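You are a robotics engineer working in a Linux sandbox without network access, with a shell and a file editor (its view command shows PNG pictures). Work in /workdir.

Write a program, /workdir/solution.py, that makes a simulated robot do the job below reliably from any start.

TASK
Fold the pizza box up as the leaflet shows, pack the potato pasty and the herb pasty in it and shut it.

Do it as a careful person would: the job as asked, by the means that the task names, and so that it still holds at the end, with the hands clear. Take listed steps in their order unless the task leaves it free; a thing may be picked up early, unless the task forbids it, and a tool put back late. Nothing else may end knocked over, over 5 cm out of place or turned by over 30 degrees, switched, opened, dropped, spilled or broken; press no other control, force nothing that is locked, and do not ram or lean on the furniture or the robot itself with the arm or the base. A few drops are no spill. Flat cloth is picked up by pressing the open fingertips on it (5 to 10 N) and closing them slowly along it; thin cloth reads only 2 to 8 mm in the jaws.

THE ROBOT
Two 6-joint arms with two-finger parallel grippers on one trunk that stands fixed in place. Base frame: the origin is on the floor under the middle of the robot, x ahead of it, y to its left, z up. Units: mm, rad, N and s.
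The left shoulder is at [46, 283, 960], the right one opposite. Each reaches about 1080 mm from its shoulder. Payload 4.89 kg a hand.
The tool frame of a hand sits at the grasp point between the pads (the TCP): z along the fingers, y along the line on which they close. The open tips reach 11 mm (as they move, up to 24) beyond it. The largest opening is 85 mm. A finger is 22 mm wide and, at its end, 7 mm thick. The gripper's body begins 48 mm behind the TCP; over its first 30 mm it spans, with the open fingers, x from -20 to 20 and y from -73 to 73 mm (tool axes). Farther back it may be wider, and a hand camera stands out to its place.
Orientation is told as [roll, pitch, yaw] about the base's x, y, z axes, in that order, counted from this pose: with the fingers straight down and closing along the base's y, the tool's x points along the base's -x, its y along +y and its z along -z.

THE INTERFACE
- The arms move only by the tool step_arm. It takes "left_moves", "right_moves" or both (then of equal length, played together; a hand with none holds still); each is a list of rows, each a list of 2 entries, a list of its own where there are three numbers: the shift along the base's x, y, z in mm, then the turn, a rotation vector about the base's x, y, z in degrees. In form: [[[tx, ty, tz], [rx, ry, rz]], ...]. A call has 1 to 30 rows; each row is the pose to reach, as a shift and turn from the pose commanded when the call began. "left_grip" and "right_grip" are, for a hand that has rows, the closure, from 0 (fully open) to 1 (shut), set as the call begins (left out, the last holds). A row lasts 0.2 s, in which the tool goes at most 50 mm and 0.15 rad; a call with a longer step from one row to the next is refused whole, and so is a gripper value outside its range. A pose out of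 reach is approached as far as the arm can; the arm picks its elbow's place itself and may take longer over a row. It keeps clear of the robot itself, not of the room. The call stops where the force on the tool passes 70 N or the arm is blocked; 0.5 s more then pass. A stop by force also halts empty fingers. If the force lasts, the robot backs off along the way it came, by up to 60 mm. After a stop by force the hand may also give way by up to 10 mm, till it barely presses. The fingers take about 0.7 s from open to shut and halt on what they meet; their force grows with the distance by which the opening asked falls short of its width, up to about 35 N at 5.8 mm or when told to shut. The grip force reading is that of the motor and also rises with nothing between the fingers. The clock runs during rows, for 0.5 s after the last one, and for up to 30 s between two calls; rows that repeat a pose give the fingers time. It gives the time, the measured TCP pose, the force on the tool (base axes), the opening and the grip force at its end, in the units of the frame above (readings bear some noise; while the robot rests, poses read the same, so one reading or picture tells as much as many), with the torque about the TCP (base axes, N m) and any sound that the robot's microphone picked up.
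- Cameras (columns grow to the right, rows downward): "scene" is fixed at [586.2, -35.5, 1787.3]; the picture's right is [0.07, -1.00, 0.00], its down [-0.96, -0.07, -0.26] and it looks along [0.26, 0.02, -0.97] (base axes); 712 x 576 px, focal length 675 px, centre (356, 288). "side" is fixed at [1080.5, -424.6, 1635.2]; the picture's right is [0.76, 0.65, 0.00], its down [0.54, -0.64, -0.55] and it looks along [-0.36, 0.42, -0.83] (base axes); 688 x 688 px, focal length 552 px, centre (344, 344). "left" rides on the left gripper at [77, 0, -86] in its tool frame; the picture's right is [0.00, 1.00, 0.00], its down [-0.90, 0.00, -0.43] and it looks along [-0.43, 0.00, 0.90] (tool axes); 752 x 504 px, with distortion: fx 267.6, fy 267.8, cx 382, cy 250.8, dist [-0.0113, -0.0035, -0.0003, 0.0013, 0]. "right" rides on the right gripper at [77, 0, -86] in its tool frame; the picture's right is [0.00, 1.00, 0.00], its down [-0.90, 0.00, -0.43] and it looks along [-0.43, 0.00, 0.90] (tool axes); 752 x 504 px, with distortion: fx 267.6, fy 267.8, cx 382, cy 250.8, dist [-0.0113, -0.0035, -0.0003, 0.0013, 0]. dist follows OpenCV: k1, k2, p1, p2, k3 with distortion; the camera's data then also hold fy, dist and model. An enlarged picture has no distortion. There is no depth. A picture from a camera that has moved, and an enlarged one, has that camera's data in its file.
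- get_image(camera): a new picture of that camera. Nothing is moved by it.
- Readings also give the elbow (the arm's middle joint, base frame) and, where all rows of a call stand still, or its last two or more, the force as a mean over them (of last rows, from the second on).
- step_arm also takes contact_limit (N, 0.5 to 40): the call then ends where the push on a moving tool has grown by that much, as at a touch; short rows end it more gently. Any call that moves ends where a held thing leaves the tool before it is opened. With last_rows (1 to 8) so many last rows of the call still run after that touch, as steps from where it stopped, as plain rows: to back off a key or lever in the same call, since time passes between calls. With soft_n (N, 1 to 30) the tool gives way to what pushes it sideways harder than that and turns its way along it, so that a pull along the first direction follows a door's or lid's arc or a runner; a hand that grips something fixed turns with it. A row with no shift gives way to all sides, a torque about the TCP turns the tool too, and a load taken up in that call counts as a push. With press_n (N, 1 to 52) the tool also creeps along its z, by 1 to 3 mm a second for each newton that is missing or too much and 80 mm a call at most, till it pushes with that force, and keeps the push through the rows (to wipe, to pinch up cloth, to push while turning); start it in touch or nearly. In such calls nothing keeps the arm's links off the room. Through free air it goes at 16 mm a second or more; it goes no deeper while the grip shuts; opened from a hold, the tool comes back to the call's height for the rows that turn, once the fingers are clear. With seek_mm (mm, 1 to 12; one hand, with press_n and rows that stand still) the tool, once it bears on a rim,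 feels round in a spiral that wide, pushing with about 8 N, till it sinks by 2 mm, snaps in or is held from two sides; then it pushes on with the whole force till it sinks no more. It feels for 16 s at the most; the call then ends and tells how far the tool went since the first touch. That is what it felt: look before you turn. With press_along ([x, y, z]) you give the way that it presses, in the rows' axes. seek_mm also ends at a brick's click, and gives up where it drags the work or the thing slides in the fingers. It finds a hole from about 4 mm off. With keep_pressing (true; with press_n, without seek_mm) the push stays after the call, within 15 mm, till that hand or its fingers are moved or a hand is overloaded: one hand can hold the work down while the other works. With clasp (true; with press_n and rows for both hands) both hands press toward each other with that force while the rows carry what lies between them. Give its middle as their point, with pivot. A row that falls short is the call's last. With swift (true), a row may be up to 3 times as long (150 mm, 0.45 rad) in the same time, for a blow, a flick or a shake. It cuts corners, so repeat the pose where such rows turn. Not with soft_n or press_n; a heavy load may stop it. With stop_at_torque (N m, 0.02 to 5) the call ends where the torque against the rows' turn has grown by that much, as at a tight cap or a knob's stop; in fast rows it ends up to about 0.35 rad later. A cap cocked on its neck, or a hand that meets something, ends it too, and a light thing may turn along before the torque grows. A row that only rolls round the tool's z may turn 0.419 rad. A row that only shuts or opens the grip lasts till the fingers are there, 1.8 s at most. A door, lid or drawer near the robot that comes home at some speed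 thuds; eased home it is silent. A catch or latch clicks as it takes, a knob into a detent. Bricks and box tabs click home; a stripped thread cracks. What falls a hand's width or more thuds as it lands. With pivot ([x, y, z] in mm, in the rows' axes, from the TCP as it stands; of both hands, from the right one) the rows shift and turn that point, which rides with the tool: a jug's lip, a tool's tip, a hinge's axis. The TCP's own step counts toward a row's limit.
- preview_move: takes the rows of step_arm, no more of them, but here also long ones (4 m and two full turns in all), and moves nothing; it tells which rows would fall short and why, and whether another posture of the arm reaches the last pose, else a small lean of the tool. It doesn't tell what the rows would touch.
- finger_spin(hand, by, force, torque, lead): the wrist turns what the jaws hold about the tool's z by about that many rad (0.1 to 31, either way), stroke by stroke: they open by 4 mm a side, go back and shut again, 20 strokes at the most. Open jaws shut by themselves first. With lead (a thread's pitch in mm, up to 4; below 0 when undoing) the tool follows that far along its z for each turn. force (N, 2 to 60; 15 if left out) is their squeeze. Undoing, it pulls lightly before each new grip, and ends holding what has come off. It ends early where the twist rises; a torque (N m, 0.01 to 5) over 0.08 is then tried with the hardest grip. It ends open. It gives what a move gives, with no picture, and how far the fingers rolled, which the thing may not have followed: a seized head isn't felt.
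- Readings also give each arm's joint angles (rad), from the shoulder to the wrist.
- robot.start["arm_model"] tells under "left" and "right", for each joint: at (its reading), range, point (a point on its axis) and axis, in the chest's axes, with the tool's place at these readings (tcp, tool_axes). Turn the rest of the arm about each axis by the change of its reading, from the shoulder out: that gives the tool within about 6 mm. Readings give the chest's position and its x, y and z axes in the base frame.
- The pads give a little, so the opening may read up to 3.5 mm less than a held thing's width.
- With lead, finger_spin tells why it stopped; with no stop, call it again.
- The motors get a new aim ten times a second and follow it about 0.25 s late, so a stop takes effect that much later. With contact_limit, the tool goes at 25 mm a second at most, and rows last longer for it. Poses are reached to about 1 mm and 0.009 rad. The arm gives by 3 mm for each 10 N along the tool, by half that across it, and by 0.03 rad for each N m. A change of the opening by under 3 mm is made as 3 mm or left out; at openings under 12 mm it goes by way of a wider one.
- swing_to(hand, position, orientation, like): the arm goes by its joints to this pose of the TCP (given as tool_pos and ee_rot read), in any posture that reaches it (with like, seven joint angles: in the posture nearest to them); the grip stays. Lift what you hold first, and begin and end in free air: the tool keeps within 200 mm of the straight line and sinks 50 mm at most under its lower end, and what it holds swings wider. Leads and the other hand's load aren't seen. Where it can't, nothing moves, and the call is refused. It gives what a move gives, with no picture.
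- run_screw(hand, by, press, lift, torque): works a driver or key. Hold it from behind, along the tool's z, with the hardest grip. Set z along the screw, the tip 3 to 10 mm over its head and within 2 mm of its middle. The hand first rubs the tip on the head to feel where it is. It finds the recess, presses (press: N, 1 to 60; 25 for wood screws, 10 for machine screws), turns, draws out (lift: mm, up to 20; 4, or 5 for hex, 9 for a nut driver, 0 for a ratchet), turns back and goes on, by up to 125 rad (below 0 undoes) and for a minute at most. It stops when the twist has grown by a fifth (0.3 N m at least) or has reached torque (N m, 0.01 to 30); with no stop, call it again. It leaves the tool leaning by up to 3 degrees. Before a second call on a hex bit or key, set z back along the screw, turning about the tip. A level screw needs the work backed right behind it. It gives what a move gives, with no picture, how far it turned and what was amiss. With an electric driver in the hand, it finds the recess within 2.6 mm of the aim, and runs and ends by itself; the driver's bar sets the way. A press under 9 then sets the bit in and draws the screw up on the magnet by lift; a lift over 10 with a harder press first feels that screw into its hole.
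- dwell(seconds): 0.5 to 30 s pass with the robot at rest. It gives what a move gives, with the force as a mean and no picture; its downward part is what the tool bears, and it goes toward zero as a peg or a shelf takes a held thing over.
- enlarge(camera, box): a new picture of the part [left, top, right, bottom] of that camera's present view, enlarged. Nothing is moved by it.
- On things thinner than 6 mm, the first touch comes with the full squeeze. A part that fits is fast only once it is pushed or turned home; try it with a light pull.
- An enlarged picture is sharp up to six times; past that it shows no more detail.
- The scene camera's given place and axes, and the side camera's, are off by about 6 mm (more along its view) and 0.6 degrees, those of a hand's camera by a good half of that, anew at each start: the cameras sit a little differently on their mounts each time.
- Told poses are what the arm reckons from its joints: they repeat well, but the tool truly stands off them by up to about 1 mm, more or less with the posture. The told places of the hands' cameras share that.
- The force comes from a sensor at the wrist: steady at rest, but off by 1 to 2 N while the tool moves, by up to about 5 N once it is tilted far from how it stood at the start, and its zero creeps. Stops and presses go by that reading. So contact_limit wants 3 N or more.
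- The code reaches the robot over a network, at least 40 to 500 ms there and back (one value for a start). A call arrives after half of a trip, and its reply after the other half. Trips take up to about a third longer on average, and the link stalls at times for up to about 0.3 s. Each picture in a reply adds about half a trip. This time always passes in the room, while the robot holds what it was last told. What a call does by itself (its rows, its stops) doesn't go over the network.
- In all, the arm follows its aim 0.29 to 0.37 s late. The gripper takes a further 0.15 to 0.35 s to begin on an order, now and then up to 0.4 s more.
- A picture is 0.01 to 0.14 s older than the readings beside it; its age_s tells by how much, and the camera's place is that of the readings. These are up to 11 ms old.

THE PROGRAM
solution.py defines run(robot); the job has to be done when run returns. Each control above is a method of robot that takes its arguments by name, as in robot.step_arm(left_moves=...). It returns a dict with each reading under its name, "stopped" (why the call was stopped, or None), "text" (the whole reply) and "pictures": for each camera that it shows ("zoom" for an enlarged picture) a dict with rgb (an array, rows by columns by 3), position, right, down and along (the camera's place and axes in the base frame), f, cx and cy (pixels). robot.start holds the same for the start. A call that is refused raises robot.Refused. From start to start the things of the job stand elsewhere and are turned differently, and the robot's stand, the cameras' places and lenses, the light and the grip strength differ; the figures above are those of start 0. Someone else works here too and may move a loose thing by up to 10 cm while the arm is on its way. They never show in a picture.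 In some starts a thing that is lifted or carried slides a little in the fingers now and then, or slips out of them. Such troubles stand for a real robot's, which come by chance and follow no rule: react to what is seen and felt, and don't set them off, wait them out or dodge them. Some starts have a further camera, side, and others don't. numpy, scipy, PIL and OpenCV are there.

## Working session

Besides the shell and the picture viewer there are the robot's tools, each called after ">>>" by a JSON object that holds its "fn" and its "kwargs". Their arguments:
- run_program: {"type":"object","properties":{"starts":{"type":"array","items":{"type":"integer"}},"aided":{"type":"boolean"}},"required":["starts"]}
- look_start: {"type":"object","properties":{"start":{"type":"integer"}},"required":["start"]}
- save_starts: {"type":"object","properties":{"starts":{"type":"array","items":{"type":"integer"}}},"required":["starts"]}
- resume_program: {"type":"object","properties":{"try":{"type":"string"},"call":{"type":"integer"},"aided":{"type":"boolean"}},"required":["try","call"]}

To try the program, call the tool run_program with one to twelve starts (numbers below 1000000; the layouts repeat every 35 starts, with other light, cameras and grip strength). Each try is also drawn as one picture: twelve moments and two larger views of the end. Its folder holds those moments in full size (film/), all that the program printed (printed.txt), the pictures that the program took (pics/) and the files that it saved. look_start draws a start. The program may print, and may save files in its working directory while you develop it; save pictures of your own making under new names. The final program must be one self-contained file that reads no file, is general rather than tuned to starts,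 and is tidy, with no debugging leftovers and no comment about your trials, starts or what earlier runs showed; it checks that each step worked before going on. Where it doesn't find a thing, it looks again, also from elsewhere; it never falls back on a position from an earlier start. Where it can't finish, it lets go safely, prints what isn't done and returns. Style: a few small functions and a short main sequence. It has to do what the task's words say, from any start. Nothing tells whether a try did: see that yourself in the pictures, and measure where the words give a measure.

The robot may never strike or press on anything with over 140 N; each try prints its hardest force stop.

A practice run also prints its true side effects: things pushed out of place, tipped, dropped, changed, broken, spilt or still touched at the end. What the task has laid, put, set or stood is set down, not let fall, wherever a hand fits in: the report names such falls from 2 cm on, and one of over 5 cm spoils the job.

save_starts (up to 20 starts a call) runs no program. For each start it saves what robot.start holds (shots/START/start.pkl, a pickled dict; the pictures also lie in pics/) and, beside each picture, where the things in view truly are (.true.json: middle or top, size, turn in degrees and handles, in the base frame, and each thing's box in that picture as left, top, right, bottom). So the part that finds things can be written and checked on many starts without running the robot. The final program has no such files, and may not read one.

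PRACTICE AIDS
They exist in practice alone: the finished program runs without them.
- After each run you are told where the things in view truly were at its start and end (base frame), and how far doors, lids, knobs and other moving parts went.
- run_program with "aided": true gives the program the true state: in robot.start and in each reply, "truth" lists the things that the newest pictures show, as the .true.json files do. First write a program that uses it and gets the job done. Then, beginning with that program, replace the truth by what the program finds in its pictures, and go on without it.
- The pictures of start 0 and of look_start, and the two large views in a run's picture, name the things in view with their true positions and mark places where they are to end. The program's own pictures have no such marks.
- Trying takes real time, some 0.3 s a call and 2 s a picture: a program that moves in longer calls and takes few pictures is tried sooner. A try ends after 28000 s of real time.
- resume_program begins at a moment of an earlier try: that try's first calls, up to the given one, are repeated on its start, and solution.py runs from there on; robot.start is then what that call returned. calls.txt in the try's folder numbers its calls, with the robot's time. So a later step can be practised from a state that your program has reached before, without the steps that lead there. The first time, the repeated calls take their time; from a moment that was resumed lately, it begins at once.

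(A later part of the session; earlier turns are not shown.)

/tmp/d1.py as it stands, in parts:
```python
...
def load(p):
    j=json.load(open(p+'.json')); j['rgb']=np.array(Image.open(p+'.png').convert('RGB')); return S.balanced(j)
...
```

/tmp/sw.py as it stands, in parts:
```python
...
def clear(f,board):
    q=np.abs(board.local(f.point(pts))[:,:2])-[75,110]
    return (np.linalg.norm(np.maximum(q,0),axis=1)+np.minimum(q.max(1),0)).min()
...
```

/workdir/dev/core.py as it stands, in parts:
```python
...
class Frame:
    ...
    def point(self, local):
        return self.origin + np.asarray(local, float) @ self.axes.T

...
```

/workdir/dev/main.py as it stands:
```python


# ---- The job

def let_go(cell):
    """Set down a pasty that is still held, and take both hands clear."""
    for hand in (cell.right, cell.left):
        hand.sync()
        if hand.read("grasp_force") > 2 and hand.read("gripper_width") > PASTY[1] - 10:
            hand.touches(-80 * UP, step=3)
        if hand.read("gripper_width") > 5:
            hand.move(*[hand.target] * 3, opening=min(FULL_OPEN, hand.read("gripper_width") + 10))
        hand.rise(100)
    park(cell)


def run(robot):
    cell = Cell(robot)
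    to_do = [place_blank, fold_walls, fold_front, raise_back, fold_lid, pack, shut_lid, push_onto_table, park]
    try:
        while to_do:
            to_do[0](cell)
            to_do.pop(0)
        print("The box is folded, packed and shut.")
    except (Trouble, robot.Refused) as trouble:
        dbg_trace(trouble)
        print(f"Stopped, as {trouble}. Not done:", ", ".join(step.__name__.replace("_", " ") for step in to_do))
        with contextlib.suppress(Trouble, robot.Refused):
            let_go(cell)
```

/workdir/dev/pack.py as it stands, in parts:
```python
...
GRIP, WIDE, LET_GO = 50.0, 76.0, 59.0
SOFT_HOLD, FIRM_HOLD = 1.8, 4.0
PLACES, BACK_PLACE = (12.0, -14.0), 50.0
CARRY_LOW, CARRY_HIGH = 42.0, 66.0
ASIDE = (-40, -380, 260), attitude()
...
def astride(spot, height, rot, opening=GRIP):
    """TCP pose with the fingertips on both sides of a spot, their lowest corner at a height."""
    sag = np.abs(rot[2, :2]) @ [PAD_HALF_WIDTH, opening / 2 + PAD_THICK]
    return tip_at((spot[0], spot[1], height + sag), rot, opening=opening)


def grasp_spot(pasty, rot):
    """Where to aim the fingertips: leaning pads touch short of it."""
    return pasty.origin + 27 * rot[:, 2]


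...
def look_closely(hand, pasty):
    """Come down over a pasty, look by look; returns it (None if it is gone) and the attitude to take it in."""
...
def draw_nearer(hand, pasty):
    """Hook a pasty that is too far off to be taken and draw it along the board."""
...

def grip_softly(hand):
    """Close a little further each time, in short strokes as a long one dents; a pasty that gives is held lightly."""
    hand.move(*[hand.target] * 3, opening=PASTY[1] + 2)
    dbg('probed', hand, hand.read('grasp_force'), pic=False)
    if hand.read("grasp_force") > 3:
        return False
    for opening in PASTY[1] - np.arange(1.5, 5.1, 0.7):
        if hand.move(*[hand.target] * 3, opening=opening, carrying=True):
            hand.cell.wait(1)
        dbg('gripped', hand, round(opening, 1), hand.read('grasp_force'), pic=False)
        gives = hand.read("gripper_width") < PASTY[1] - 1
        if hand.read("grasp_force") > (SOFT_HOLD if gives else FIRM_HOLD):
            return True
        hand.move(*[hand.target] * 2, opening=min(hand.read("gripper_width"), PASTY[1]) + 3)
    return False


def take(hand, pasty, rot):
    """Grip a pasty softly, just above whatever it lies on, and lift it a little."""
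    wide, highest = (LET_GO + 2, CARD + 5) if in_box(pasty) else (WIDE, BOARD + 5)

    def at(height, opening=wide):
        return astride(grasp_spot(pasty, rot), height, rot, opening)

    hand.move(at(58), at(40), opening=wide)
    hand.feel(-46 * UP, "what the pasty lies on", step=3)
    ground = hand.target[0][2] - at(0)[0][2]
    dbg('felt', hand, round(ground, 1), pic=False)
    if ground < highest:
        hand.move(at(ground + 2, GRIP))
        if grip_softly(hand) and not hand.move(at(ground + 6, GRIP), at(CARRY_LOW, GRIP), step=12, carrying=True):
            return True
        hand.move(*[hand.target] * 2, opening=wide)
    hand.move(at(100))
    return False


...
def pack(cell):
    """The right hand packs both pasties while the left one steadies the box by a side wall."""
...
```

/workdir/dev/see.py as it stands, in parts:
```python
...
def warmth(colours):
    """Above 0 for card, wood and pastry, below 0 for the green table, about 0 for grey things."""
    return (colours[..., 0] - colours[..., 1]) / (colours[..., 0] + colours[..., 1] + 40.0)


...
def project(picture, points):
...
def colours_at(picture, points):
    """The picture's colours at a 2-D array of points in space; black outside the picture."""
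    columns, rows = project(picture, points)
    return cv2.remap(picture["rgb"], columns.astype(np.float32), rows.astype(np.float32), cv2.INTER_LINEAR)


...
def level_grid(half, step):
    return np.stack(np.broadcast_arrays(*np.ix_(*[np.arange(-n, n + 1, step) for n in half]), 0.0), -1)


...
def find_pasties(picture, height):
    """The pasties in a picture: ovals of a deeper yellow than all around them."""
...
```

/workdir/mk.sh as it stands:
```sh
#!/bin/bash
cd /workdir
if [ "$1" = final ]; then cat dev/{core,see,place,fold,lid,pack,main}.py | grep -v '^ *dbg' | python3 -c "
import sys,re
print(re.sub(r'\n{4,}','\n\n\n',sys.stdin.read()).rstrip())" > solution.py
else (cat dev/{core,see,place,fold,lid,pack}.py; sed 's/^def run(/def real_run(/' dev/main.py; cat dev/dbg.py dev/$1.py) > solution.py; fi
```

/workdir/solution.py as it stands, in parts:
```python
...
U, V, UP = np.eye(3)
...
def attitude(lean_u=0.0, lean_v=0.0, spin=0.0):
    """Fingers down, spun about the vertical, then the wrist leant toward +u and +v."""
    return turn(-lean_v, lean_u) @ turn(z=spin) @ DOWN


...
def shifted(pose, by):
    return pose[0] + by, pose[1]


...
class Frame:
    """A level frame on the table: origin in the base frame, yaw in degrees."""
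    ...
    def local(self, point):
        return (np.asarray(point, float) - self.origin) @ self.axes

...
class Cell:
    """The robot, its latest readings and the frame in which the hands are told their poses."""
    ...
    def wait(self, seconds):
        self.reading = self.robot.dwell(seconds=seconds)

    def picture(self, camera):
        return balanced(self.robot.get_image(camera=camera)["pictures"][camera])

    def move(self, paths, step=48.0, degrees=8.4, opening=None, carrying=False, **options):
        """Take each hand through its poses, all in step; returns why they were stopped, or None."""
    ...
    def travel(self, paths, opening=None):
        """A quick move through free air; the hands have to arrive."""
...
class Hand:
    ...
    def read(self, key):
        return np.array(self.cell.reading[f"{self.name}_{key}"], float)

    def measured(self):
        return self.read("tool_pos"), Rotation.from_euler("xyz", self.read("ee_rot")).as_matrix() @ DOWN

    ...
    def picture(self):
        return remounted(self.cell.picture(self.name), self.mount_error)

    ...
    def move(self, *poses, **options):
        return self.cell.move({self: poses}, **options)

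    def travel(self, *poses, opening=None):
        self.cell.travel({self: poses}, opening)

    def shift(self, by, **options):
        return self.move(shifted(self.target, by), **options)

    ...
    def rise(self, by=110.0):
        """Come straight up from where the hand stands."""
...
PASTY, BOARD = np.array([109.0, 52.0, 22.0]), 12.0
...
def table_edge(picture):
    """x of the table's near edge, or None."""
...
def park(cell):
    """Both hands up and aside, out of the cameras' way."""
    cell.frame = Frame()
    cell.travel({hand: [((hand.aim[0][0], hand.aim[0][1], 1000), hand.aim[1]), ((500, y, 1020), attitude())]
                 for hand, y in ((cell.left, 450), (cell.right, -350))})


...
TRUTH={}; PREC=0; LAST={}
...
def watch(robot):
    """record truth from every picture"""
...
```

>>> {"fn": "resume_program", "kwargs": {"try": "060_start126", "call": 229}}

```text
start 126: the program ran to its end; ended at 582 s after 59 calls; force stops 0; side effects: pastybox right side is still touched; picture: runs/062_start126/film.png
truly, at the start (base frame, mm): pizza box middle [807.0, 214.0, 741.0], turned -6.0 degrees; potato pasty middle [855.0, -229.0, 763.0], turned -8.0 degrees; pizza box inside top [807.0, 215.0, 743.0], turned -6.0 degrees; herb pasty middle [878.0, -132.0, 763.0], turned -17.0 degrees; pizza box left side middle [701.0, 224.0, 741.0], turned to 0.0 degrees (shut 90.0, open 0.0); cooling board middle [866.0, -181.0, 746.0], turned -13.0 degrees; pizza box left back ear middle [712.0, 334.0, 741.0], turned to 0.0 degrees (shut 90.0, open 0.0); pizza box left front ear middle [690.0, 112.0, 741.0], turned to -0.0 degrees (shut 90.0, open 0.0); pizza box back wall middle [818.0, 324.0, 741.0], turned to -0.0 degrees (shut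 90.0, open 0.0); pizza box left lid wing middle [733.0, 442.0, 741.0], turned to 0.0 degrees (shut 90.0, open 0.0); pizza box front wall middle [796.0, 103.0, 741.0], turned to -0.0 degrees (shut 90.0, open 0.0); pizza box wall top middle [793.0, 75.0, 741.0], turned to -0.0 degrees (shut 90.0, open 0.0); pizza box inner wall middle [791.0, 48.0, 741.0], turned to 0.0 degrees (shut 90.0, open 0.0); pizza box lid middle [828.0, 430.0, 741.0], turned to 0.0 degrees (shut 90.0, open 0.0); pizza box right side middle [913.0, 203.0, 741.0], turned to 0.0 degrees (shut 90.0, open 0.0); pizza box right back ear middle [923.0, 313.0, 741.0], turned to 0.0 degrees (shut 90.0, open 0.0)
truly, at the end (base frame, mm): pizza box middle [627.0, 100.0, 742.0], turned 0.0 degrees; potato pasty middle [630.0, 152.0, 754.0], turned 4.0 degrees; pizza box inside top [627.0, 102.0, 743.0], turned 0.0 degrees; herb pasty middle [879.0, -131.0, 763.0], turned -17.0 degrees; pizza box right back ear middle [681.0, 182.0, 765.0], turned to 91.4 degrees (shut 90.0, open 0.0); cooling board middle [867.0, -181.0, 746.0], turned -13.0 degrees; pizza box right side middle [708.0, 100.0, 766.0], turned to 91.4 degrees (shut 90.0, open 0.0); pizza box back wall middle [628.0, 208.0, 754.0], turned to 31.9 degrees (shut 90.0, open 0.0); pizza box right lid wing middle [715.0, 292.0, 825.0], turned to 58.0 degrees (shut 90.0, open 0.0); pizza box left back ear middle [573.0, 181.0, 766.0], turned to 94.8 degrees (shut 90.0, open 0.0); pizza box lid middle [628.0, 298.0, 810.0], turned to -0.5 degrees (shut 90.0, open 0.0); pizza box wall top middle [627.0, 17.0, 790.0], turned to 93.5 degrees (shut 90.0, open 0.0); pizza box inner wall middle [627.0, 20.0, 766.0], turned to 85.7 degrees (shut 90.0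, open 0.0); pizza box front wall middle [627.0, 13.0, 766.0], turned to 89.4 degrees (shut 90.0, open 0.0); pizza box left side middle [546.0, 100.0, 766.0], turned to 89.7 degrees (shut 90.0, open 0.0); pizza box lid flap middle [628.0, 355.0, 868.0], turned to 98.7 degrees (shut 90.0, open 0.0)
truly, parts that move: pizza box left side turns from 90 (shut) to 0 (open) degrees: 0 at the start, 0 to 89.8 on the way, 89.7 at the end; pizza box left back ear turns from 90 (shut) to 0 (open) degrees: 0 at the start, 0 to 94.9 on the way, 94.8 at the end; pizza box left front ear turns from 90 (shut) to 0 (open) degrees: -0 at the start, -0 to -0 on the way, -0 at the end; pizza box back wall turns from 90 (shut) to 0 (open) degrees: -0 at the start, -0 to 31.9 on the way, 31.9 at the end; pizza box left lid wing turns from 90 (shut) to 0 (open) degrees: 0 at the start, 0 to 0 on the way, 0 at the end; pizza box front wall turns from 90 (shut) to 0 (open) degrees: -0 at the start, -0 to 89.4 on the way, 89.4 at the end; pizza box wall top turns from 90 (shut) to 0 (open) degrees: -0 at the start, -0 to 93.5 on the way, 93.5 at the end; pizza box inner wall turns from 90 (shut) to 0 (open) degrees: 0 at the start, 0 to 85.7 on the way, 85.7 at the end
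56.3 52.7/52.4:0.0 49.6/50.4:2.4
56.3 52.7/53.2:0.0 49.6/49.5:0.1 LEFT
56.8 52.7/52.8:0.1 49.6/49.9:0.5
56.1 52.7/52.8:0.1 49.6/49.9:0.2
56.1 52.7/52.8:0.0 49.6/49.9:0.3
56.1 52.7/52.8:0.1 49.6/49.9:0.3
56.1 52.4/53.2:0.0 49.2/49.5:0.8
56.3 52.4/52.4:0.0 49.2/49.5:0.8
56.3 52.4/52.4:0.1 49.2/49.5:0.7
56.8 52.4/52.8:0.0 49.2/49.9:0.5
55.7 52.0/51.9:0.0 48.8/49.3:1.3
56.1 52.0/51.9:0.0 48.8/49.5:0.7
56.3 52.0/52.4:0.0 48.8/49.3:0.8
56.1 52.7/52.8:0.1 48.8/49.5:0.9
56.3 52.7/53.2:0.1 48.8/49.5:0.6
56.3 52.7/52.4:0.1 48.8/49.3:1.2
56.1 52.0/51.9:0.1 48.2/48.8:2.0
56.3 52.0/52.8:0.1 48.2/48.4:1.0 LEFT
56.1 52.7/53.2:0.0 49.6/49.9:0.1
```

```bash
cd /workdir; ./mk.sh final; nproc; cat > /tmp/cls.py <<'E'
import sys,glob,pickle,numpy as np,cv2
sys.path.insert(0,'/tmp'); from d1 import load,S
from multiprocessing import Pool
cv2.setNumThreads(1)
def one(p):
    pic=load(p[:-4]); out=[]
    if not 880<pic['position'][2]<1010: return out
    for f in S.find_pasties(pic,760):
        c,r=S.project(pic,f.origin)
        if abs(c-382)>45: continue
        out.append((p,f.origin,S.colours_at(pic,f.point(S.level_grid((40,18),1.0))),pic['position'][2]))
    return out
if __name__=='__main__':
    ps=[p for d in ('040','046','055','056','057','060') for p in sorted(glob.glob(f'/workdir/runs/{d}_*/pics/*_right.png')) if '/000_' not in p]
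    with Pool(8) as P: R=[x for o in P.map(one,ps,8) for x in o]
    pickle.dump(R,open('/tmp/cls.pkl','wb')); print(len(ps),len(R))
E
time OMP_NUM_THREADS=1 python3 /tmp/cls.py; grep -n -A3 "^def warmth" dev/see.py
```

```text
2
732 516
23:def warmth(colours):
24-    """Above 0 for card, wood and pastry, below 0 for the green table, about 0 for grey things."""
25-    return (colours[..., 0] - colours[..., 1]) / (colours[..., 0] + colours[..., 1] + 40.0)
26-
real	2m13.383s
user	4m12.131s
sys	0m10.668s
```

```bash
cd /workdir; cat > /tmp/cls2.py <<'E'
import sys,pickle,numpy as np,cv2
sys.path.insert(0,'/tmp'); from d1 import S
from PIL import Image
R=pickle.load(open('/tmp/cls.pkl','rb'))
g=S.level_grid((40,18),1.0); m=np.linalg.norm(g/(S.PASTY/2),axis=-1)<.75
F=np.array([[np.quantile(S.warmth(c[m]),.02),np.median(S.warmth(c[m]))] for _,_,c,_ in R])
for k,n in enumerate(('q02','median')):
    h,e=np.histogram(F[:,k],25); print(n,' '.join(f"{a:.3f}:{b}" for a,b in zip(e,h)))
o=np.argsort(F[:,0]); pick=o[np.linspace(0,len(o)-1,96).astype(int)]
T=[cv2.putText(cv2.resize(R[i][2].clip(0,255).astype(np.uint8),None,fx=1.5,fy=1.5),f"{F[i,0]*1000:.0f}",(2,12),0,.4,(0,0,255)) for i in pick]
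Image.fromarray(np.vstack([np.hstack(T[i:i+24]) for i in range(0,96,24)])).save('/tmp/m.png')
E
python3 /tmp/cls2.py
```

```text
q02 0.041:3 0.046:1 0.050:3 0.055:3 0.059:10 0.064:10 0.068:35 0.073:51 0.077:64 0.082:58 0.086:36 0.091:1 0.095:0 0.099:3 0.104:1 0.108:4 0.113:2 0.117:15 0.122:17 0.126:21 0.131:61 0.135:68 0.140:33 0.144:12 0.149:4
median 0.080:5 0.083:5 0.087:1 0.091:12 0.094:22 0.098:78 0.102:80 0.106:44 0.109:20 0.113:2 0.117:0 0.120:0 0.124:0 0.128:0 0.131:0 0.135:0 0.139:6 0.143:15 0.146:13 0.150:17 0.154:29 0.157:51 0.161:57 0.165:52 0.168:7
```

View /tmp/m.png

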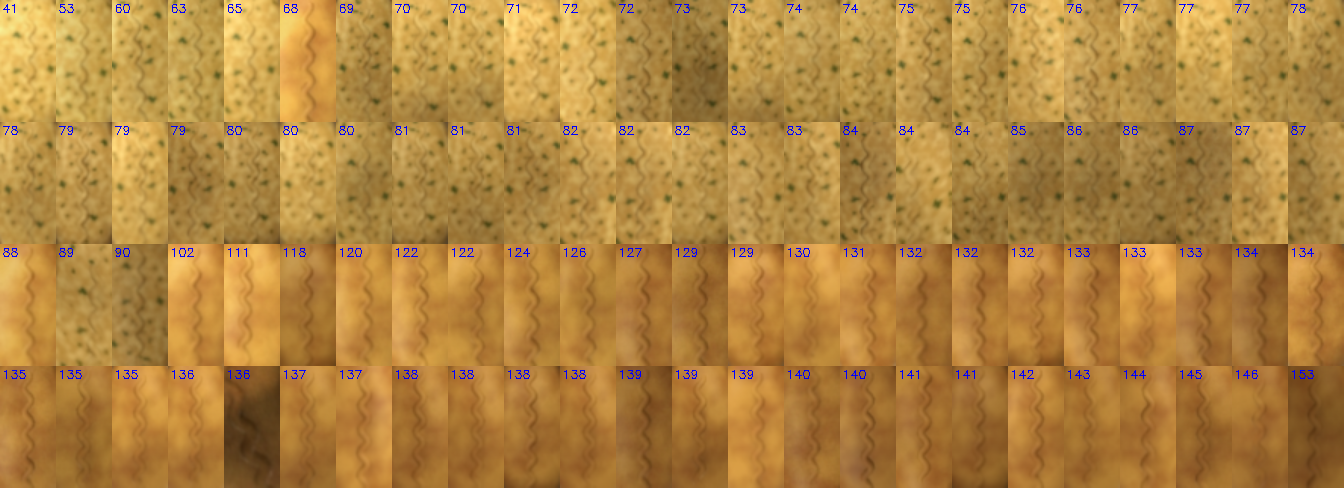

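```bash
cd /workdir; cp dev/pack.py /tmp/pack_060.py; python3 - <<'E'
s=open('dev/pack.py').read()
old=s[s.index('def grip_softly'):s.index('def take(')]
new='''def hold_for(hand, pasty):
    """How hard to grip a pasty: the herb one, the greener of the two, is light and dents easily."""
    crust = hand.cell.frame.point(pasty.point(level_grid((30, 14), 1.0)))
    return SOFT_HOLD if np.median(warmth(colours_at(hand.picture(), crust))) < 0.127 else FIRM_HOLD


def grip_softly(hand, newtons):
    """Close a little further each time, until the jaws just hold so hard; their least stroke is 3 mm."""
    hand.move(*[hand.target] * 3, opening=PASTY[1] + 2)
    dbg('probed', hand, hand.read('grasp_force'), pic=False)
    if hand.read("grasp_force") > 3:
        return False
    for opening in PASTY[1] - np.arange(1.5, 5.2, 0.4):
        hand.move(*[hand.target] * 3, opening=opening, carrying=True)
        grips = []
        for _ in range(4):
            hand.cell.wait(0.5)
            grips.append(hand.read("grasp_force"))
        dbg('gripped', hand, round(opening, 1), round(np.mean(grips), 2), pic=False)
        if np.mean(grips) > newtons:
            return True
        hand.move(*[hand.target] * 2, opening=min(hand.read("gripper_width"), PASTY[1]) + 3)
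    return False


'''
s=s.replace(old,new).replace('SOFT_HOLD, FIRM_HOLD = 1.8, 4.0','SOFT_HOLD, FIRM_HOLD = 1.2, 4.0')
s=s.replace('''    hand.move(at(58), at(40), opening=wide)
''','''    hold = hold_for(hand, pasty)
    hand.move(at(58), at(40), opening=wide)
''').replace('if grip_softly(hand) and not hand.move(at(ground + 6, GRIP), at(CARRY_LOW, GRIP), step=12, carrying=True):\n            return True',
 'lift = at(ground + 6, GRIP), at(CARRY_LOW, GRIP)\n        if grip_softly(hand, hold) and not hand.move(*lift, step=12, carrying=True):\n            return True')
open('dev/pack.py','w').write(s)
E
sed -n '/^def take/,/^def offset/p' dev/pack.py
cat > dev/grip2.py <<'E'
def main(robot):
    robot=watch(robot); cell=Cell(robot); park(cell); hand=cell.right
    cell.frame=Frame((table_edge(cell.picture('scene'))+52,99,740))
    global dbg, dbg_pasties, SOFT_HOLD
    line=[]
    def dbg(tag,h,*m,**k):
        if tag=='gripped': line.append(f"{m[0]}/{h.read('gripper_width')}:{m[-1]}")
    dbg_pasties=lambda *a:None
    hand.travel(ASIDE,opening=WIDE)
    t=TRUTH['herb pasty']; pasty=Frame(cell.frame.local(t['centre']),(t['yaw']+90)%180-90); name='herb pasty'
    for SOFT_HOLD in (1.2,0.7,1.0,1.2):
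        p,rot=look_closely(hand,pasty)
        if p is None: print('gone'); break
        if rot is None: print('far'); pasty=draw_nearer(hand,p); continue
        pasty=p; line.clear(); lean=np.degrees(np.arcsin(abs(rot[2,0])))
        if not take(hand,p,rot): print(SOFT_HOLD,f"lean{lean:.0f}",*line,'NOT TAKEN'); continue
        top=hand.target; r2=attitude(-lean)
        away=astride((60,-60),CARRY_HIGH,r2)
        lost=hand.move(away,step=30,carrying=True); hand.picture(); t=TRUTH[name]
        s=f"held {hand.read('gripper_width')}:{hand.read('grasp_force')} z{t['centre'][2]-hand.measured()[0][2]:.0f} tilt{t['tilt']}"
        lost=lost or hand.move(top,astride(grasp_spot(p,rot),BOARD+8,rot),step=30,carrying=True) 
        if not lost: hand.shift(-7*UP,contact_limit=3,step=2,carrying=True)
        hand.move(*[shifted(hand.target,UP)]*3,opening=LET_GO); hand.rise(90)
        print(SOFT_HOLD,f"lean{lean:.0f}",*line,s,'LOST' if lost else '')
        if lost:
            hand.travel(ASIDE,opening=WIDE); cell.picture('scene'); t=TRUTH[name]; pasty=Frame(cell.frame.local(t['centre']),(t['yaw']+90)%180-90)
E
./mk.sh grip2; python3 -m py_compile solution.py
```

```text
def take(hand, pasty, rot):
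    """Grip a pasty softly, just above whatever it lies on, and lift it a little."""
    wide, highest = (LET_GO + 2, CARD + 5) if in_box(pasty) else (WIDE, BOARD + 5)

    def at(height, opening=wide):
        return astride(grasp_spot(pasty, rot), height, rot, opening)

    hold = hold_for(hand, pasty)
    hand.move(at(58), at(40), opening=wide)
    hand.feel(-46 * UP, "what the pasty lies on", step=3)
    ground = hand.target[0][2] - at(0)[0][2]
    dbg('felt', hand, round(ground, 1), pic=False)
    if ground < highest:
        hand.move(at(ground + 2, GRIP))
        lift = at(ground + 6, GRIP), at(CARRY_LOW, GRIP)
        if grip_softly(hand, hold) and not hand.move(*lift, step=12, carrying=True):
            return True
        hand.move(*[hand.target] * 2, opening=wide)
    hand.move(at(100))
    return False


def offset_in_hand(hand):
```

>>> {"fn": "run_program", "kwargs": {"starts": [126,122,105,115,70,78,120,74,43,30], "aided": true}}

```text
start 126: the program ran to its end; ended at 192 s after 149 calls; force stops 0; side effects: none; picture: runs/063_start126/film.png
truly, at the start (base frame, mm): pizza box middle [807.0, 214.0, 741.0], turned -6.0 degrees; potato pasty middle [855.0, -229.0, 763.0], turned -8.0 degrees; pizza box inside top [807.0, 215.0, 743.0], turned -6.0 degrees; herb pasty middle [878.0, -132.0, 763.0], turned -17.0 degrees; pizza box left side middle [701.0, 224.0, 741.0], turned to 0.0 degrees (shut 90.0, open 0.0); cooling board middle [866.0, -181.0, 746.0], turned -13.0 degrees; pizza box left back ear middle [712.0, 334.0, 741.0], turned to 0.0 degrees (shut 90.0, open 0.0); pizza box left front ear middle [690.0, 112.0, 741.0], turned to -0.0 degrees (shut 90.0, open 0.0); pizza box back wall middle [818.0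, 324.0, 741.0], turned to -0.0 degrees (shut 90.0, open 0.0); pizza box left lid wing middle [733.0, 442.0, 741.0], turned to 0.0 degrees (shut 90.0, open 0.0); pizza box front wall middle [796.0, 103.0, 741.0], turned to -0.0 degrees (shut 90.0, open 0.0); pizza box wall top middle [793.0, 75.0, 741.0], turned to -0.0 degrees (shut 90.0, open 0.0); pizza box inner wall middle [791.0, 48.0, 741.0], turned to 0.0 degrees (shut 90.0, open 0.0); pizza box lid middle [828.0, 430.0, 741.0], turned to 0.0 degrees (shut 90.0, open 0.0); pizza box right side middle [913.0, 203.0, 741.0], turned to 0.0 degrees (shut 90.0, open 0.0); pizza box right back ear middle [923.0, 313.0, 741.0], turned to 0.0 degrees (shut 90.0, open 0.0)
truly, at the end (base frame, mm): pizza box middle [807.0, 214.0, 741.0], turned -6.0 degrees; potato pasty middle [855.0, -229.0, 763.0], turned -8.0 degrees; pizza box inside top [807.0, 215.0, 743.0], turned -6.0 degrees; herb pasty middle [879.0, -130.0, 763.0], turned -17.0 degrees; cooling board middle [866.0, -181.0, 746.0], turned -13.0 degrees; pizza box inner wall middle [791.0, 48.0, 741.0], turned to 0.0 degrees (shut 90.0, open 0.0); pizza box wall top middle [793.0, 75.0, 741.0], turned to -0.0 degrees (shut 90.0, open 0.0); pizza box right front ear middle [901.0, 91.0, 741.0], turned to -0.0 degrees (shut 90.0, open 0.0); pizza box front wall middle [796.0, 103.0, 741.0], turned to -0.0 degrees (shut 90.0, open 0.0); pizza box left front ear middle [690.0, 112.0, 741.0], turned to -0.0 degrees (shut 90.0, open 0.0); pizza box right side middle [913.0, 203.0, 741.0], turned to 0.0 degrees (shut 90.0, open 0.0); pizza box left lid wing middle [733.0, 442.0, 741.0], turned to 0.0 degrees (shut 90.0, open 0.0); pizza box left back ear middle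 [712.0, 334.0, 741.0], turned to 0.0 degrees (shut 90.0, open 0.0); pizza box left side middle [701.0, 224.0, 741.0], turned to 0.0 degrees (shut 90.0, open 0.0); pizza box leaflet middle [1115.0, 213.0, 873.0], turned -91.0 degrees; pizza box lid middle [828.0, 430.0, 741.0], turned to 0.0 degrees (shut 90.0, open 0.0)
truly, parts that move: pizza box left side turns from 90 (shut) to 0 (open) degrees: 0 at the start, 0 to 0 on the way, 0 at the end; pizza box left back ear turns from 90 (shut) to 0 (open) degrees: 0 at the start, 0 to 0 on the way, 0 at the end; pizza box left front ear turns from 90 (shut) to 0 (open) degrees: -0 at the start, -0 to -0 on the way, -0 at the end; pizza box back wall turns from 90 (shut) to 0 (open) degrees: -0 at the start, -0 to -0 on the way, -0 at the end; pizza box left lid wing turns from 90 (shut) to 0 (open) degrees: 0 at the start, 0 to 0 on the way, 0 at the end; pizza box front wall turns from 90 (shut) to 0 (open) degrees: -0 at the start, -0 to -0 on the way, -0 at the end; pizza box wall top turns from 90 (shut) to 0 (open) degrees: -0 at the start, -0 to -0 on the way, -0 at the end; pizza box inner wall turns from 90 (shut) to 0 (open) degrees: 0 at the start, 0 to 0 on the way, 0 at the end
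1.2 lean0 50.5/50.8:1.62 held 50.8:1.4 z-12 tilt0 
0.7 lean0 50.5/51.3:0.8 held 51.3:1.3 z-11 tilt0 
  86s EXTRA None stopped in row 3 (right hand): the held thing left the tool; the commanded pose is now the measured one
1.0 lean0 50.5/51.3:0.9 50.1/50.4:0.08 49.7/50.4:0.1 49.3/49.5:0.65 48.9/49.3:1.42 held 49.3:1.2 z-12 tilt0 
1.2 lean0 50.5/51.3:0.05 50.1/49.9:0.1 49.7/49.9:0.05 49.3/49.5:1.15 48.9/49.5:0.73 48.5/49.3:1.48 held 49.3:1.4 z-13 tilt0

start 122: the program ran to its end; ended at 172 s after 137 calls; force stops 0; side effects: none; picture: runs/063_start122/film.png
truly, at the start (base frame, mm): pizza box middle [803.0, 240.0, 741.0], turned 9.0 degrees; potato pasty middle [735.0, -180.0, 763.0], turned -33.0 degrees; pizza box inside top [802.0, 242.0, 743.0], turned 9.0 degrees; herb pasty middle [796.0, -101.0, 763.0], turned -42.0 degrees; pizza box left back ear middle [681.0, 334.0, 741.0], turned to 0.0 degrees (shut 90.0, open 0.0); pizza box left side middle [698.0, 224.0, 741.0], turned to 0.0 degrees (shut 90.0, open 0.0); pizza box left lid wing middle [675.0, 444.0, 741.0], turned to 0.0 degrees (shut 90.0, open 0.0); pizza box left front ear middle [715.0, 113.0, 741.0], turned to -0.0 degrees (shut 90.0, open 0.0); pizza box back wall middle [786.0, 350.0, 741.0], turned to -0.0 degrees (shut 90.0, open 0.0); cooling board middle [765.0, -140.0, 746.0], turned -38.0 degrees; pizza box lid middle [770.0, 455.0, 741.0], turned to 0.0 degrees (shut 90.0, open 0.0); pizza box front wall middle [819.0, 130.0, 741.0], turned to -0.0 degrees (shut 90.0, open 0.0); pizza box wall top middle [823.0, 102.0, 741.0], turned to -0.0 degrees (shut 90.0, open 0.0); pizza box inner wall middle [828.0, 75.0, 741.0], turned to 0.0 degrees (shut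 90.0, open 0.0); pizza box right back ear middle [891.0, 365.0, 741.0], turned to 0.0 degrees (shut 90.0, open 0.0); pizza box right side middle [908.0, 256.0, 741.0], turned to 0.0 degrees (shut 90.0, open 0.0)
truly, at the end (base frame, mm): pizza box middle [803.0, 240.0, 741.0], turned 9.0 degrees; potato pasty middle [735.0, -180.0, 763.0], turned -33.0 degrees; pizza box inside top [802.0, 242.0, 743.0], turned 9.0 degrees; herb pasty middle [795.0, -104.0, 763.0], turned -42.0 degrees; cooling board middle [765.0, -140.0, 746.0], turned -38.0 degrees; pizza box inner wall middle [828.0, 75.0, 741.0], turned to 0.0 degrees (shut 90.0, open 0.0); pizza box wall top middle [823.0, 102.0, 741.0], turned to -0.0 degrees (shut 90.0, open 0.0); pizza box left front ear middle [715.0, 113.0, 741.0], turned to -0.0 degrees (shut 90.0, open 0.0); pizza box front wall middle [819.0, 130.0, 741.0], turned to -0.0 degrees (shut 90.0, open 0.0); pizza box right front ear middle [924.0, 145.0, 741.0], turned to -0.0 degrees (shut 90.0, open 0.0); pizza box left lid wing middle [675.0, 444.0, 741.0], turned to 0.0 degrees (shut 90.0, open 0.0); pizza box left back ear middle [681.0, 334.0, 741.0], turned to 0.0 degrees (shut 90.0, open 0.0); pizza box left side middle [698.0, 224.0, 741.0], turned to 0.0 degrees (shut 90.0, open 0.0); pizza box lid middle [770.0, 455.0, 741.0], turned to 0.0 degrees (shut 90.0, open 0.0); pizza box lid flap middle [755.0, 555.0, 741.0], turned to 0.0 degrees (shut 90.0, open 0.0); pizza box right side middle [908.0, 256.0, 741.0], turned to 0.0 degrees (shut 90.0, open 0.0)
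truly, parts that move: pizza box left back ear turns from 90 (shut) to 0 (open) degrees: 0 at the start, 0 to 0 on the way, 0 at the end; pizza box left side turns from 90 (shut) to 0 (open) degrees: 0 at the start, 0 to 0 on the way, 0 at the end; pizza box left lid wing turns from 90 (shut) to 0 (open) degrees: 0 at the start, 0 to 0 on the way, 0 at the end; pizza box left front ear turns from 90 (shut) to 0 (open) degrees: -0 at the start, -0 to -0 on the way, -0 at the end; pizza box back wall turns from 90 (shut) to 0 (open) degrees: -0 at the start, -0 to -0 on the way, -0 at the end; pizza box lid turns from 90 (shut) to 0 (open) degrees: 0 at the start, 0 to 0 on the way, 0 at the end; pizza box front wall turns from 90 (shut) to 0 (open) degrees: -0 at the start, -0 to -0 on the way, -0 at the end; pizza box wall top turns from 90 (shut) to 0 (open) degrees: -0 at the start, -0 to -0 on the way, -0 at the end
1.2 lean0 50.5/50.8:1.42 held 50.8:1.0 z-12 tilt0 
0.7 lean0 50.5/51.2:0.85 held 51.2:0.6 z-12 tilt0 
1.0 lean0 50.5/50.8:1.1 held 50.8:0.7 z-12 tilt0 
  111s EXTRA None stopped in row 3 (right hand): the held thing left the tool; the commanded pose is now the measured one
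  133s EXTRA None stopped in row 3 (right hand): the held thing left the tool; the commanded pose is now the measured one
1.2 lean0 50.5/51.2:0.65 50.1/50.2:0.4 49.7/50.2:0.85 49.3/49.5:0.92 48.9/48.8:1.08 48.5/48.8:0.42 48.1/48.5:0.98 47.7/48.5:1.42 held 48.5:1.6 z-13 tilt0

start 105: the program ran to its end; ended at 124 s after 103 calls; force stops 0; side effects: none; picture: runs/063_start105/film.png
truly, at the start (base frame, mm): pizza box middle [786.0, 38.0, 741.0], turned 4.0 degrees; potato pasty middle [869.0, -239.0, 763.0], turned -105.0 degrees; pizza box inside top [786.0, 40.0, 743.0], turned 4.0 degrees; herb pasty middle [963.0, -274.0, 763.0], turned -114.0 degrees; pizza box left back ear middle [672.0, 140.0, 741.0], turned to 0.0 degrees (shut 90.0, open 0.0); pizza box left lid wing middle [673.0, 251.0, 741.0], turned to 0.0 degrees (shut 90.0, open 0.0); pizza box left side middle [680.0, 30.0, 741.0], turned to 0.0 degrees (shut 90.0, open 0.0); pizza box back wall middle [778.0, 149.0, 741.0], turned to -0.0 degrees (shut 90.0, open 0.0); pizza box lid middle [769.0, 255.0, 741.0], turned to 0.0 degrees (shut 90.0, open 0.0); pizza box lid flap middle [762.0, 356.0, 741.0], turned to 0.0 degrees (shut 90.0, open 0.0); pizza box left front ear middle [689.0, -82.0, 741.0], turned to -0.0 degrees (shut 90.0, open 0.0); pizza box right lid wing middle [865.0, 265.0, 741.0], turned to 0.0 degrees (shut 90.0, open 0.0); pizza box right back ear middle [883.0, 157.0, 741.0], turned to 0.0 degrees (shut 90.0, open 0.0); pizza box front wall middle [795.0, -73.0, 741.0], turned to -0.0 degrees (shut 90.0, open 0.0); pizza box inner wall middle [799.0, -128.0, 741.0], turned to 0.0 degrees (shut 90.0, open 0.0); pizza box right side middle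 [892.0, 46.0, 741.0], turned to 0.0 degrees (shut 90.0, open 0.0)
truly, at the end (base frame, mm): pizza box middle [786.0, 38.0, 741.0], turned 4.0 degrees; potato pasty middle [869.0, -239.0, 763.0], turned -105.0 degrees; pizza box inside top [786.0, 40.0, 743.0], turned 4.0 degrees; herb pasty middle [951.0, -270.0, 763.0], turned -115.0 degrees; cooling board middle [916.0, -257.0, 746.0], turned -110.0 degrees; pizza box inner wall middle [799.0, -128.0, 741.0], turned to 0.0 degrees (shut 90.0, open 0.0); pizza box right front ear middle [901.0, -66.0, 741.0], turned to -0.0 degrees (shut 90.0, open 0.0); pizza box wall top middle [797.0, -101.0, 741.0], turned to -0.0 degrees (shut 90.0, open 0.0); pizza box front wall middle [795.0, -73.0, 741.0], turned to -0.0 degrees (shut 90.0, open 0.0); pizza box left front ear middle [689.0, -82.0, 741.0], turned to -0.0 degrees (shut 90.0, open 0.0); pizza box right side middle [892.0, 46.0, 741.0], turned to 0.0 degrees (shut 90.0, open 0.0); pizza box left lid wing middle [673.0, 251.0, 741.0], turned to 0.0 degrees (shut 90.0, open 0.0); pizza box lid flap middle [762.0, 356.0, 741.0], turned to 0.0 degrees (shut 90.0, open 0.0); pizza box left side middle [680.0, 30.0, 741.0], turned to 0.0 degrees (shut 90.0, open 0.0); pizza box lid middle [769.0, 255.0, 741.0], turned to 0.0 degrees (shut 90.0, open 0.0)
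truly, parts that move: pizza box left back ear turns from 90 (shut) to 0 (open) degrees: 0 at the start, 0 to 0 on the way, 0 at the end; pizza box left lid wing turns from 90 (shut) to 0 (open) degrees: 0 at the start, 0 to 0 on the way, 0 at the end; pizza box left side turns from 90 (shut) to 0 (open) degrees: 0 at the start, 0 to 0 on the way, 0 at the end; pizza box back wall turns from 90 (shut) to 0 (open) degrees: -0 at the start, -0 to -0 on the way, -0 at the end; pizza box lid turns from 90 (shut) to 0 (open) degrees: 0 at the start, 0 to 0 on the way, 0 at the end; pizza box lid flap turns from 90 (shut) to 0 (open) degrees: 0 at the start, 0 to 0 on the way, 0 at the end; pizza box left front ear turns from 90 (shut) to 0 (open) degrees: -0 at the start, -0 to -0 on the way, -0 at the end; pizza box right lid wing turns from 90 (shut) to 0 (open) degrees: 0 at the start, 0 to 0 on the way, 0 at the end
1.2 lean0 50.5/50.8:1.5 held 50.8:0.8 z-11 tilt0 
0.7 lean0 50.5/51.2:1.18 held 51.2:0.8 z-11 tilt0 
1.0 lean0 50.5/51.2:0.9 50.1/50.8:1.5 held 50.8:1.4 z-12 tilt0 
1.2 lean0 50.5/51.2:1.25 held 50.8:1.0 z-13 tilt0

start 115: the program ran to its end; ended at 25 s after 28 calls; force stops 0; side effects: none; picture: runs/063_start115/film.png
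truly, at the start (base frame, mm): pizza box middle [793.0, 204.0, 741.0], turned 4.0 degrees; potato pasty middle [997.0, -175.0, 763.0], turned -118.0 degrees; pizza box inside top [793.0, 206.0, 743.0], turned 4.0 degrees; herb pasty middle [1081.0, -229.0, 763.0], turned -127.0 degrees; pizza box left back ear middle [680.0, 308.0, 741.0], turned to 0.0 degrees (shut 90.0, open 0.0); pizza box left side middle [687.0, 197.0, 741.0], turned to 0.0 degrees (shut 90.0, open 0.0); pizza box left lid wing middle [682.0, 418.0, 741.0], turned to 0.0 degrees (shut 90.0, open 0.0); pizza box left front ear middle [695.0, 85.0, 741.0], turned to -0.0 degrees (shut 90.0, open 0.0); pizza box back wall middle [786.0, 315.0, 741.0], turned to -0.0 degrees (shut 90.0, open 0.0); pizza box lid middle [778.0, 421.0, 741.0], turned to 0.0 degrees (shut 90.0, open 0.0); pizza box front wall middle [801.0, 93.0, 741.0], turned to -0.0 degrees (shut 90.0, open 0.0); pizza box wall top middle [803.0, 65.0, 741.0], turned to -0.0 degrees (shut 90.0, open 0.0); pizza box inner wall middle [805.0, 38.0, 741.0], turned to 0.0 degrees (shut 90.0, open 0.0); pizza box right back ear middle [891.0, 322.0, 741.0], turned to 0.0 degrees (shut 90.0, open 0.0); pizza box right side middle [899.0, 212.0, 741.0], turned to 0.0 degrees (shut 90.0, open 0.0); pizza box lid flap middle [772.0, 522.0, 741.0], turned to 0.0 degrees (shut 90.0, open 0.0)
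truly, at the end (base frame, mm): pizza box middle [793.0, 204.0, 741.0], turned 4.0 degrees; potato pasty middle [975.0, -150.0, 763.0], turned -122.0 degrees; pizza box inside top [793.0, 206.0, 743.0], turned 4.0 degrees; herb pasty middle [1036.0, -167.0, 763.0], turned -155.0 degrees; cooling board middle [1039.0, -202.0, 746.0], turned -123.0 degrees; pizza box right front ear middle [907.0, 99.0, 741.0], turned to -0.0 degrees (shut 90.0, open 0.0); pizza box left lid wing middle [682.0, 418.0, 741.0], turned to 0.0 degrees (shut 90.0, open 0.0); pizza box inner wall middle [805.0, 38.0, 741.0], turned to 0.0 degrees (shut 90.0, open 0.0); pizza box wall top middle [803.0, 65.0, 741.0], turned to -0.0 degrees (shut 90.0, open 0.0); pizza box left back ear middle [680.0, 308.0, 741.0], turned to 0.0 degrees (shut 90.0, open 0.0); pizza box front wall middle [801.0, 93.0, 741.0], turned to -0.0 degrees (shut 90.0, open 0.0); pizza box lid middle [778.0, 421.0, 741.0], turned to 0.0 degrees (shut 90.0, open 0.0); pizza box lid flap middle [772.0, 522.0, 741.0], turned to 0.0 degrees (shut 90.0, open 0.0); pizza box left side middle [687.0, 197.0, 741.0], turned to 0.0 degrees (shut 90.0, open 0.0); pizza box back wall middle [786.0, 315.0, 741.0], turned to -0.0 degrees (shut 90.0, open 0.0); pizza box leaflet middle [1140.0, 229.0, 873.0], turned -74.0 degrees
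truly, parts that move: pizza box left back ear turns from 90 (shut) to 0 (open) degrees: 0 at the start, 0 to 0 on the way, 0 at the end; pizza box left side turns from 90 (shut) to 0 (open) degrees: 0 at the start, 0 to 0 on the way, 0 at the end; pizza box left lid wing turns from 90 (shut) to 0 (open) degrees: 0 at the start, 0 to 0 on the way, 0 at the end; pizza box left front ear turns from 90 (shut) to 0 (open) degrees: -0 at the start, -0 to -0 on the way, -0 at the end; pizza box back wall turns from 90 (shut) to 0 (open) degrees: -0 at the start, -0 to -0 on the way, -0 at the end; pizza box lid turns from 90 (shut) to 0 (open) degrees: 0 at the start, 0 to 0 on the way, 0 at the end; pizza box front wall turns from 90 (shut) to 0 (open) degrees: -0 at the start, -0 to -0 on the way, -0 at the end; pizza box wall top turns from 90 (shut) to 0 (open) degrees: -0 at the start, -0 to -0 on the way, -0 at the end
far
gone

start 70: the program ran to its end; ended at 206 s after 172 calls; force stops 0; side effects: none; picture: runs/063_start70/film.png
truly, at the start (base frame, mm): pizza box middle [786.0, 38.0, 741.0], turned 4.0 degrees; potato pasty middle [869.0, -239.0, 763.0], turned -105.0 degrees; pizza box inside top [786.0, 40.0, 743.0], turned 4.0 degrees; herb pasty middle [963.0, -274.0, 763.0], turned -114.0 degrees; pizza box left back ear middle [672.0, 140.0, 741.0], turned to 0.0 degrees (shut 90.0, open 0.0); pizza box left lid wing middle [673.0, 251.0, 741.0], turned to 0.0 degrees (shut 90.0, open 0.0); pizza box back wall middle [778.0, 149.0, 741.0], turned to -0.0 degrees (shut 90.0, open 0.0); pizza box lid middle [769.0, 255.0, 741.0], turned to 0.0 degrees (shut 90.0, open 0.0); pizza box left side middle [680.0, 30.0, 741.0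], turned to 0.0 degrees (shut 90.0, open 0.0); pizza box left front ear middle [689.0, -82.0, 741.0], turned to -0.0 degrees (shut 90.0, open 0.0); pizza box lid flap middle [762.0, 356.0, 741.0], turned to 0.0 degrees (shut 90.0, open 0.0); pizza box right lid wing middle [865.0, 265.0, 741.0], turned to 0.0 degrees (shut 90.0, open 0.0); pizza box right back ear middle [883.0, 157.0, 741.0], turned to 0.0 degrees (shut 90.0, open 0.0); pizza box inner wall middle [799.0, -128.0, 741.0], turned to 0.0 degrees (shut 90.0, open 0.0); pizza box wall top middle [797.0, -101.0, 741.0], turned to -0.0 degrees (shut 90.0, open 0.0); pizza box right side middle [892.0, 46.0, 741.0], turned to 0.0 degrees (shut 90.0, open 0.0)
truly, at the end (base frame, mm): pizza box middle [786.0, 38.0, 741.0], turned 4.0 degrees; potato pasty middle [869.0, -239.0, 763.0], turned -105.0 degrees; pizza box inside top [786.0, 40.0, 743.0], turned 4.0 degrees; herb pasty middle [968.0, -277.0, 763.0], turned -115.0 degrees; cooling board middle [916.0, -257.0, 746.0], turned -110.0 degrees; pizza box right front ear middle [901.0, -66.0, 741.0], turned to -0.0 degrees (shut 90.0, open 0.0); pizza box inner wall middle [799.0, -128.0, 741.0], turned to 0.0 degrees (shut 90.0, open 0.0); pizza box wall top middle [797.0, -101.0, 741.0], turned to -0.0 degrees (shut 90.0, open 0.0); pizza box front wall middle [795.0, -73.0, 741.0], turned to -0.0 degrees (shut 90.0, open 0.0); pizza box right side middle [892.0, 46.0, 741.0], turned to 0.0 degrees (shut 90.0, open 0.0); pizza box left front ear middle [689.0, -82.0, 741.0], turned to -0.0 degrees (shut 90.0, open 0.0); pizza box left lid wing middle [673.0, 251.0, 741.0], turned to 0.0 degrees (shut 90.0, open 0.0); pizza box lid flap middle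 [762.0, 356.0, 741.0], turned to 0.0 degrees (shut 90.0, open 0.0); pizza box lid middle [769.0, 255.0, 741.0], turned to 0.0 degrees (shut 90.0, open 0.0); pizza box left side middle [680.0, 30.0, 741.0], turned to 0.0 degrees (shut 90.0, open 0.0)
truly, parts that move: pizza box left back ear turns from 90 (shut) to 0 (open) degrees: 0 at the start, 0 to 0 on the way, 0 at the end; pizza box left lid wing turns from 90 (shut) to 0 (open) degrees: 0 at the start, 0 to 0 on the way, 0 at the end; pizza box back wall turns from 90 (shut) to 0 (open) degrees: -0 at the start, -0 to -0 on the way, -0 at the end; pizza box lid turns from 90 (shut) to 0 (open) degrees: 0 at the start, 0 to 0 on the way, 0 at the end; pizza box left side turns from 90 (shut) to 0 (open) degrees: 0 at the start, 0 to 0 on the way, 0 at the end; pizza box left front ear turns from 90 (shut) to 0 (open) degrees: -0 at the start, -0 to -0 on the way, -0 at the end; pizza box lid flap turns from 90 (shut) to 0 (open) degrees: 0 at the start, 0 to 0 on the way, 0 at the end; pizza box right lid wing turns from 90 (shut) to 0 (open) degrees: 0 at the start, 0 to 0 on the way, 0 at the end
1.2 lean0 50.5/50.9:1.35 held 50.9:1.1 z-12 tilt0 
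0.7 lean0 50.5/51.3:1.42 held 51.3:0.9 z-12 tilt0 
  86s EXTRA None stopped in row 3 (right hand): the held thing left the tool; the commanded pose is now the measured one
1.0 lean0 50.5/51.7:0.35 50.1/50.5:0.02 49.7/49.8:0.2 49.3/50.2:0.28 48.9/49.0:0.98 48.5/49.0:0.8 48.1/48.6:1.55 held 48.6:0.9 z-14 tilt0 
1.2 lean12 50.5/50.9:0.08 50.1/50.2:0.1 49.7/50.2:0.05 49.3/50.2:0.05 48.9/49.0:0.8 48.5/47.9:3.65 held 47.9:3.5 z-14 tilt0

start 78: the program ran to its end; ended at 222 s after 137 calls; force stops 0; side effects: none; picture: runs/063_start78/film.png
truly, at the start (base frame, mm): pizza box middle [769.0, -17.0, 741.0], turned -29.0 degrees; potato pasty middle [994.0, -292.0, 763.0], turned 71.0 degrees; pizza box inside top [770.0, -15.0, 743.0], turned -29.0 degrees; herb pasty middle [902.0, -251.0, 763.0], turned 62.0 degrees; pizza box left back ear middle [731.0, 132.0, 741.0], turned to 0.0 degrees (shut 90.0, open 0.0); pizza box inner wall middle [688.0, -162.0, 741.0], turned to 0.0 degrees (shut 90.0, open 0.0); pizza box left side middle [676.0, 35.0, 741.0], turned to 0.0 degrees (shut 90.0, open 0.0); pizza box wall top middle [701.0, -138.0, 741.0], turned to -0.0 degrees (shut 90.0, open 0.0); pizza box left lid wing middle [793.0, 223.0, 741.0], turned to 0.0 degrees (shut 90.0, open 0.0); pizza box right front ear middle [807.0, -166.0, 741.0], turned to -0.0 degrees (shut 90.0, open 0.0); pizza box front wall middle [715.0, -114.0, 741.0], turned to -0.0 degrees (shut 90.0, open 0.0); pizza box left front ear middle [622.0, -63.0, 741.0], turned to -0.0 degrees (shut 90.0, open 0.0); pizza box back wall middle [823.0, 81.0, 741.0], turned to -0.0 degrees (shut 90.0, open 0.0); cooling board middle [948.0, -272.0, 746.0], turned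 66.0 degrees; pizza box lid middle [875.0, 173.0, 741.0], turned to 0.0 degrees (shut 90.0, open 0.0)
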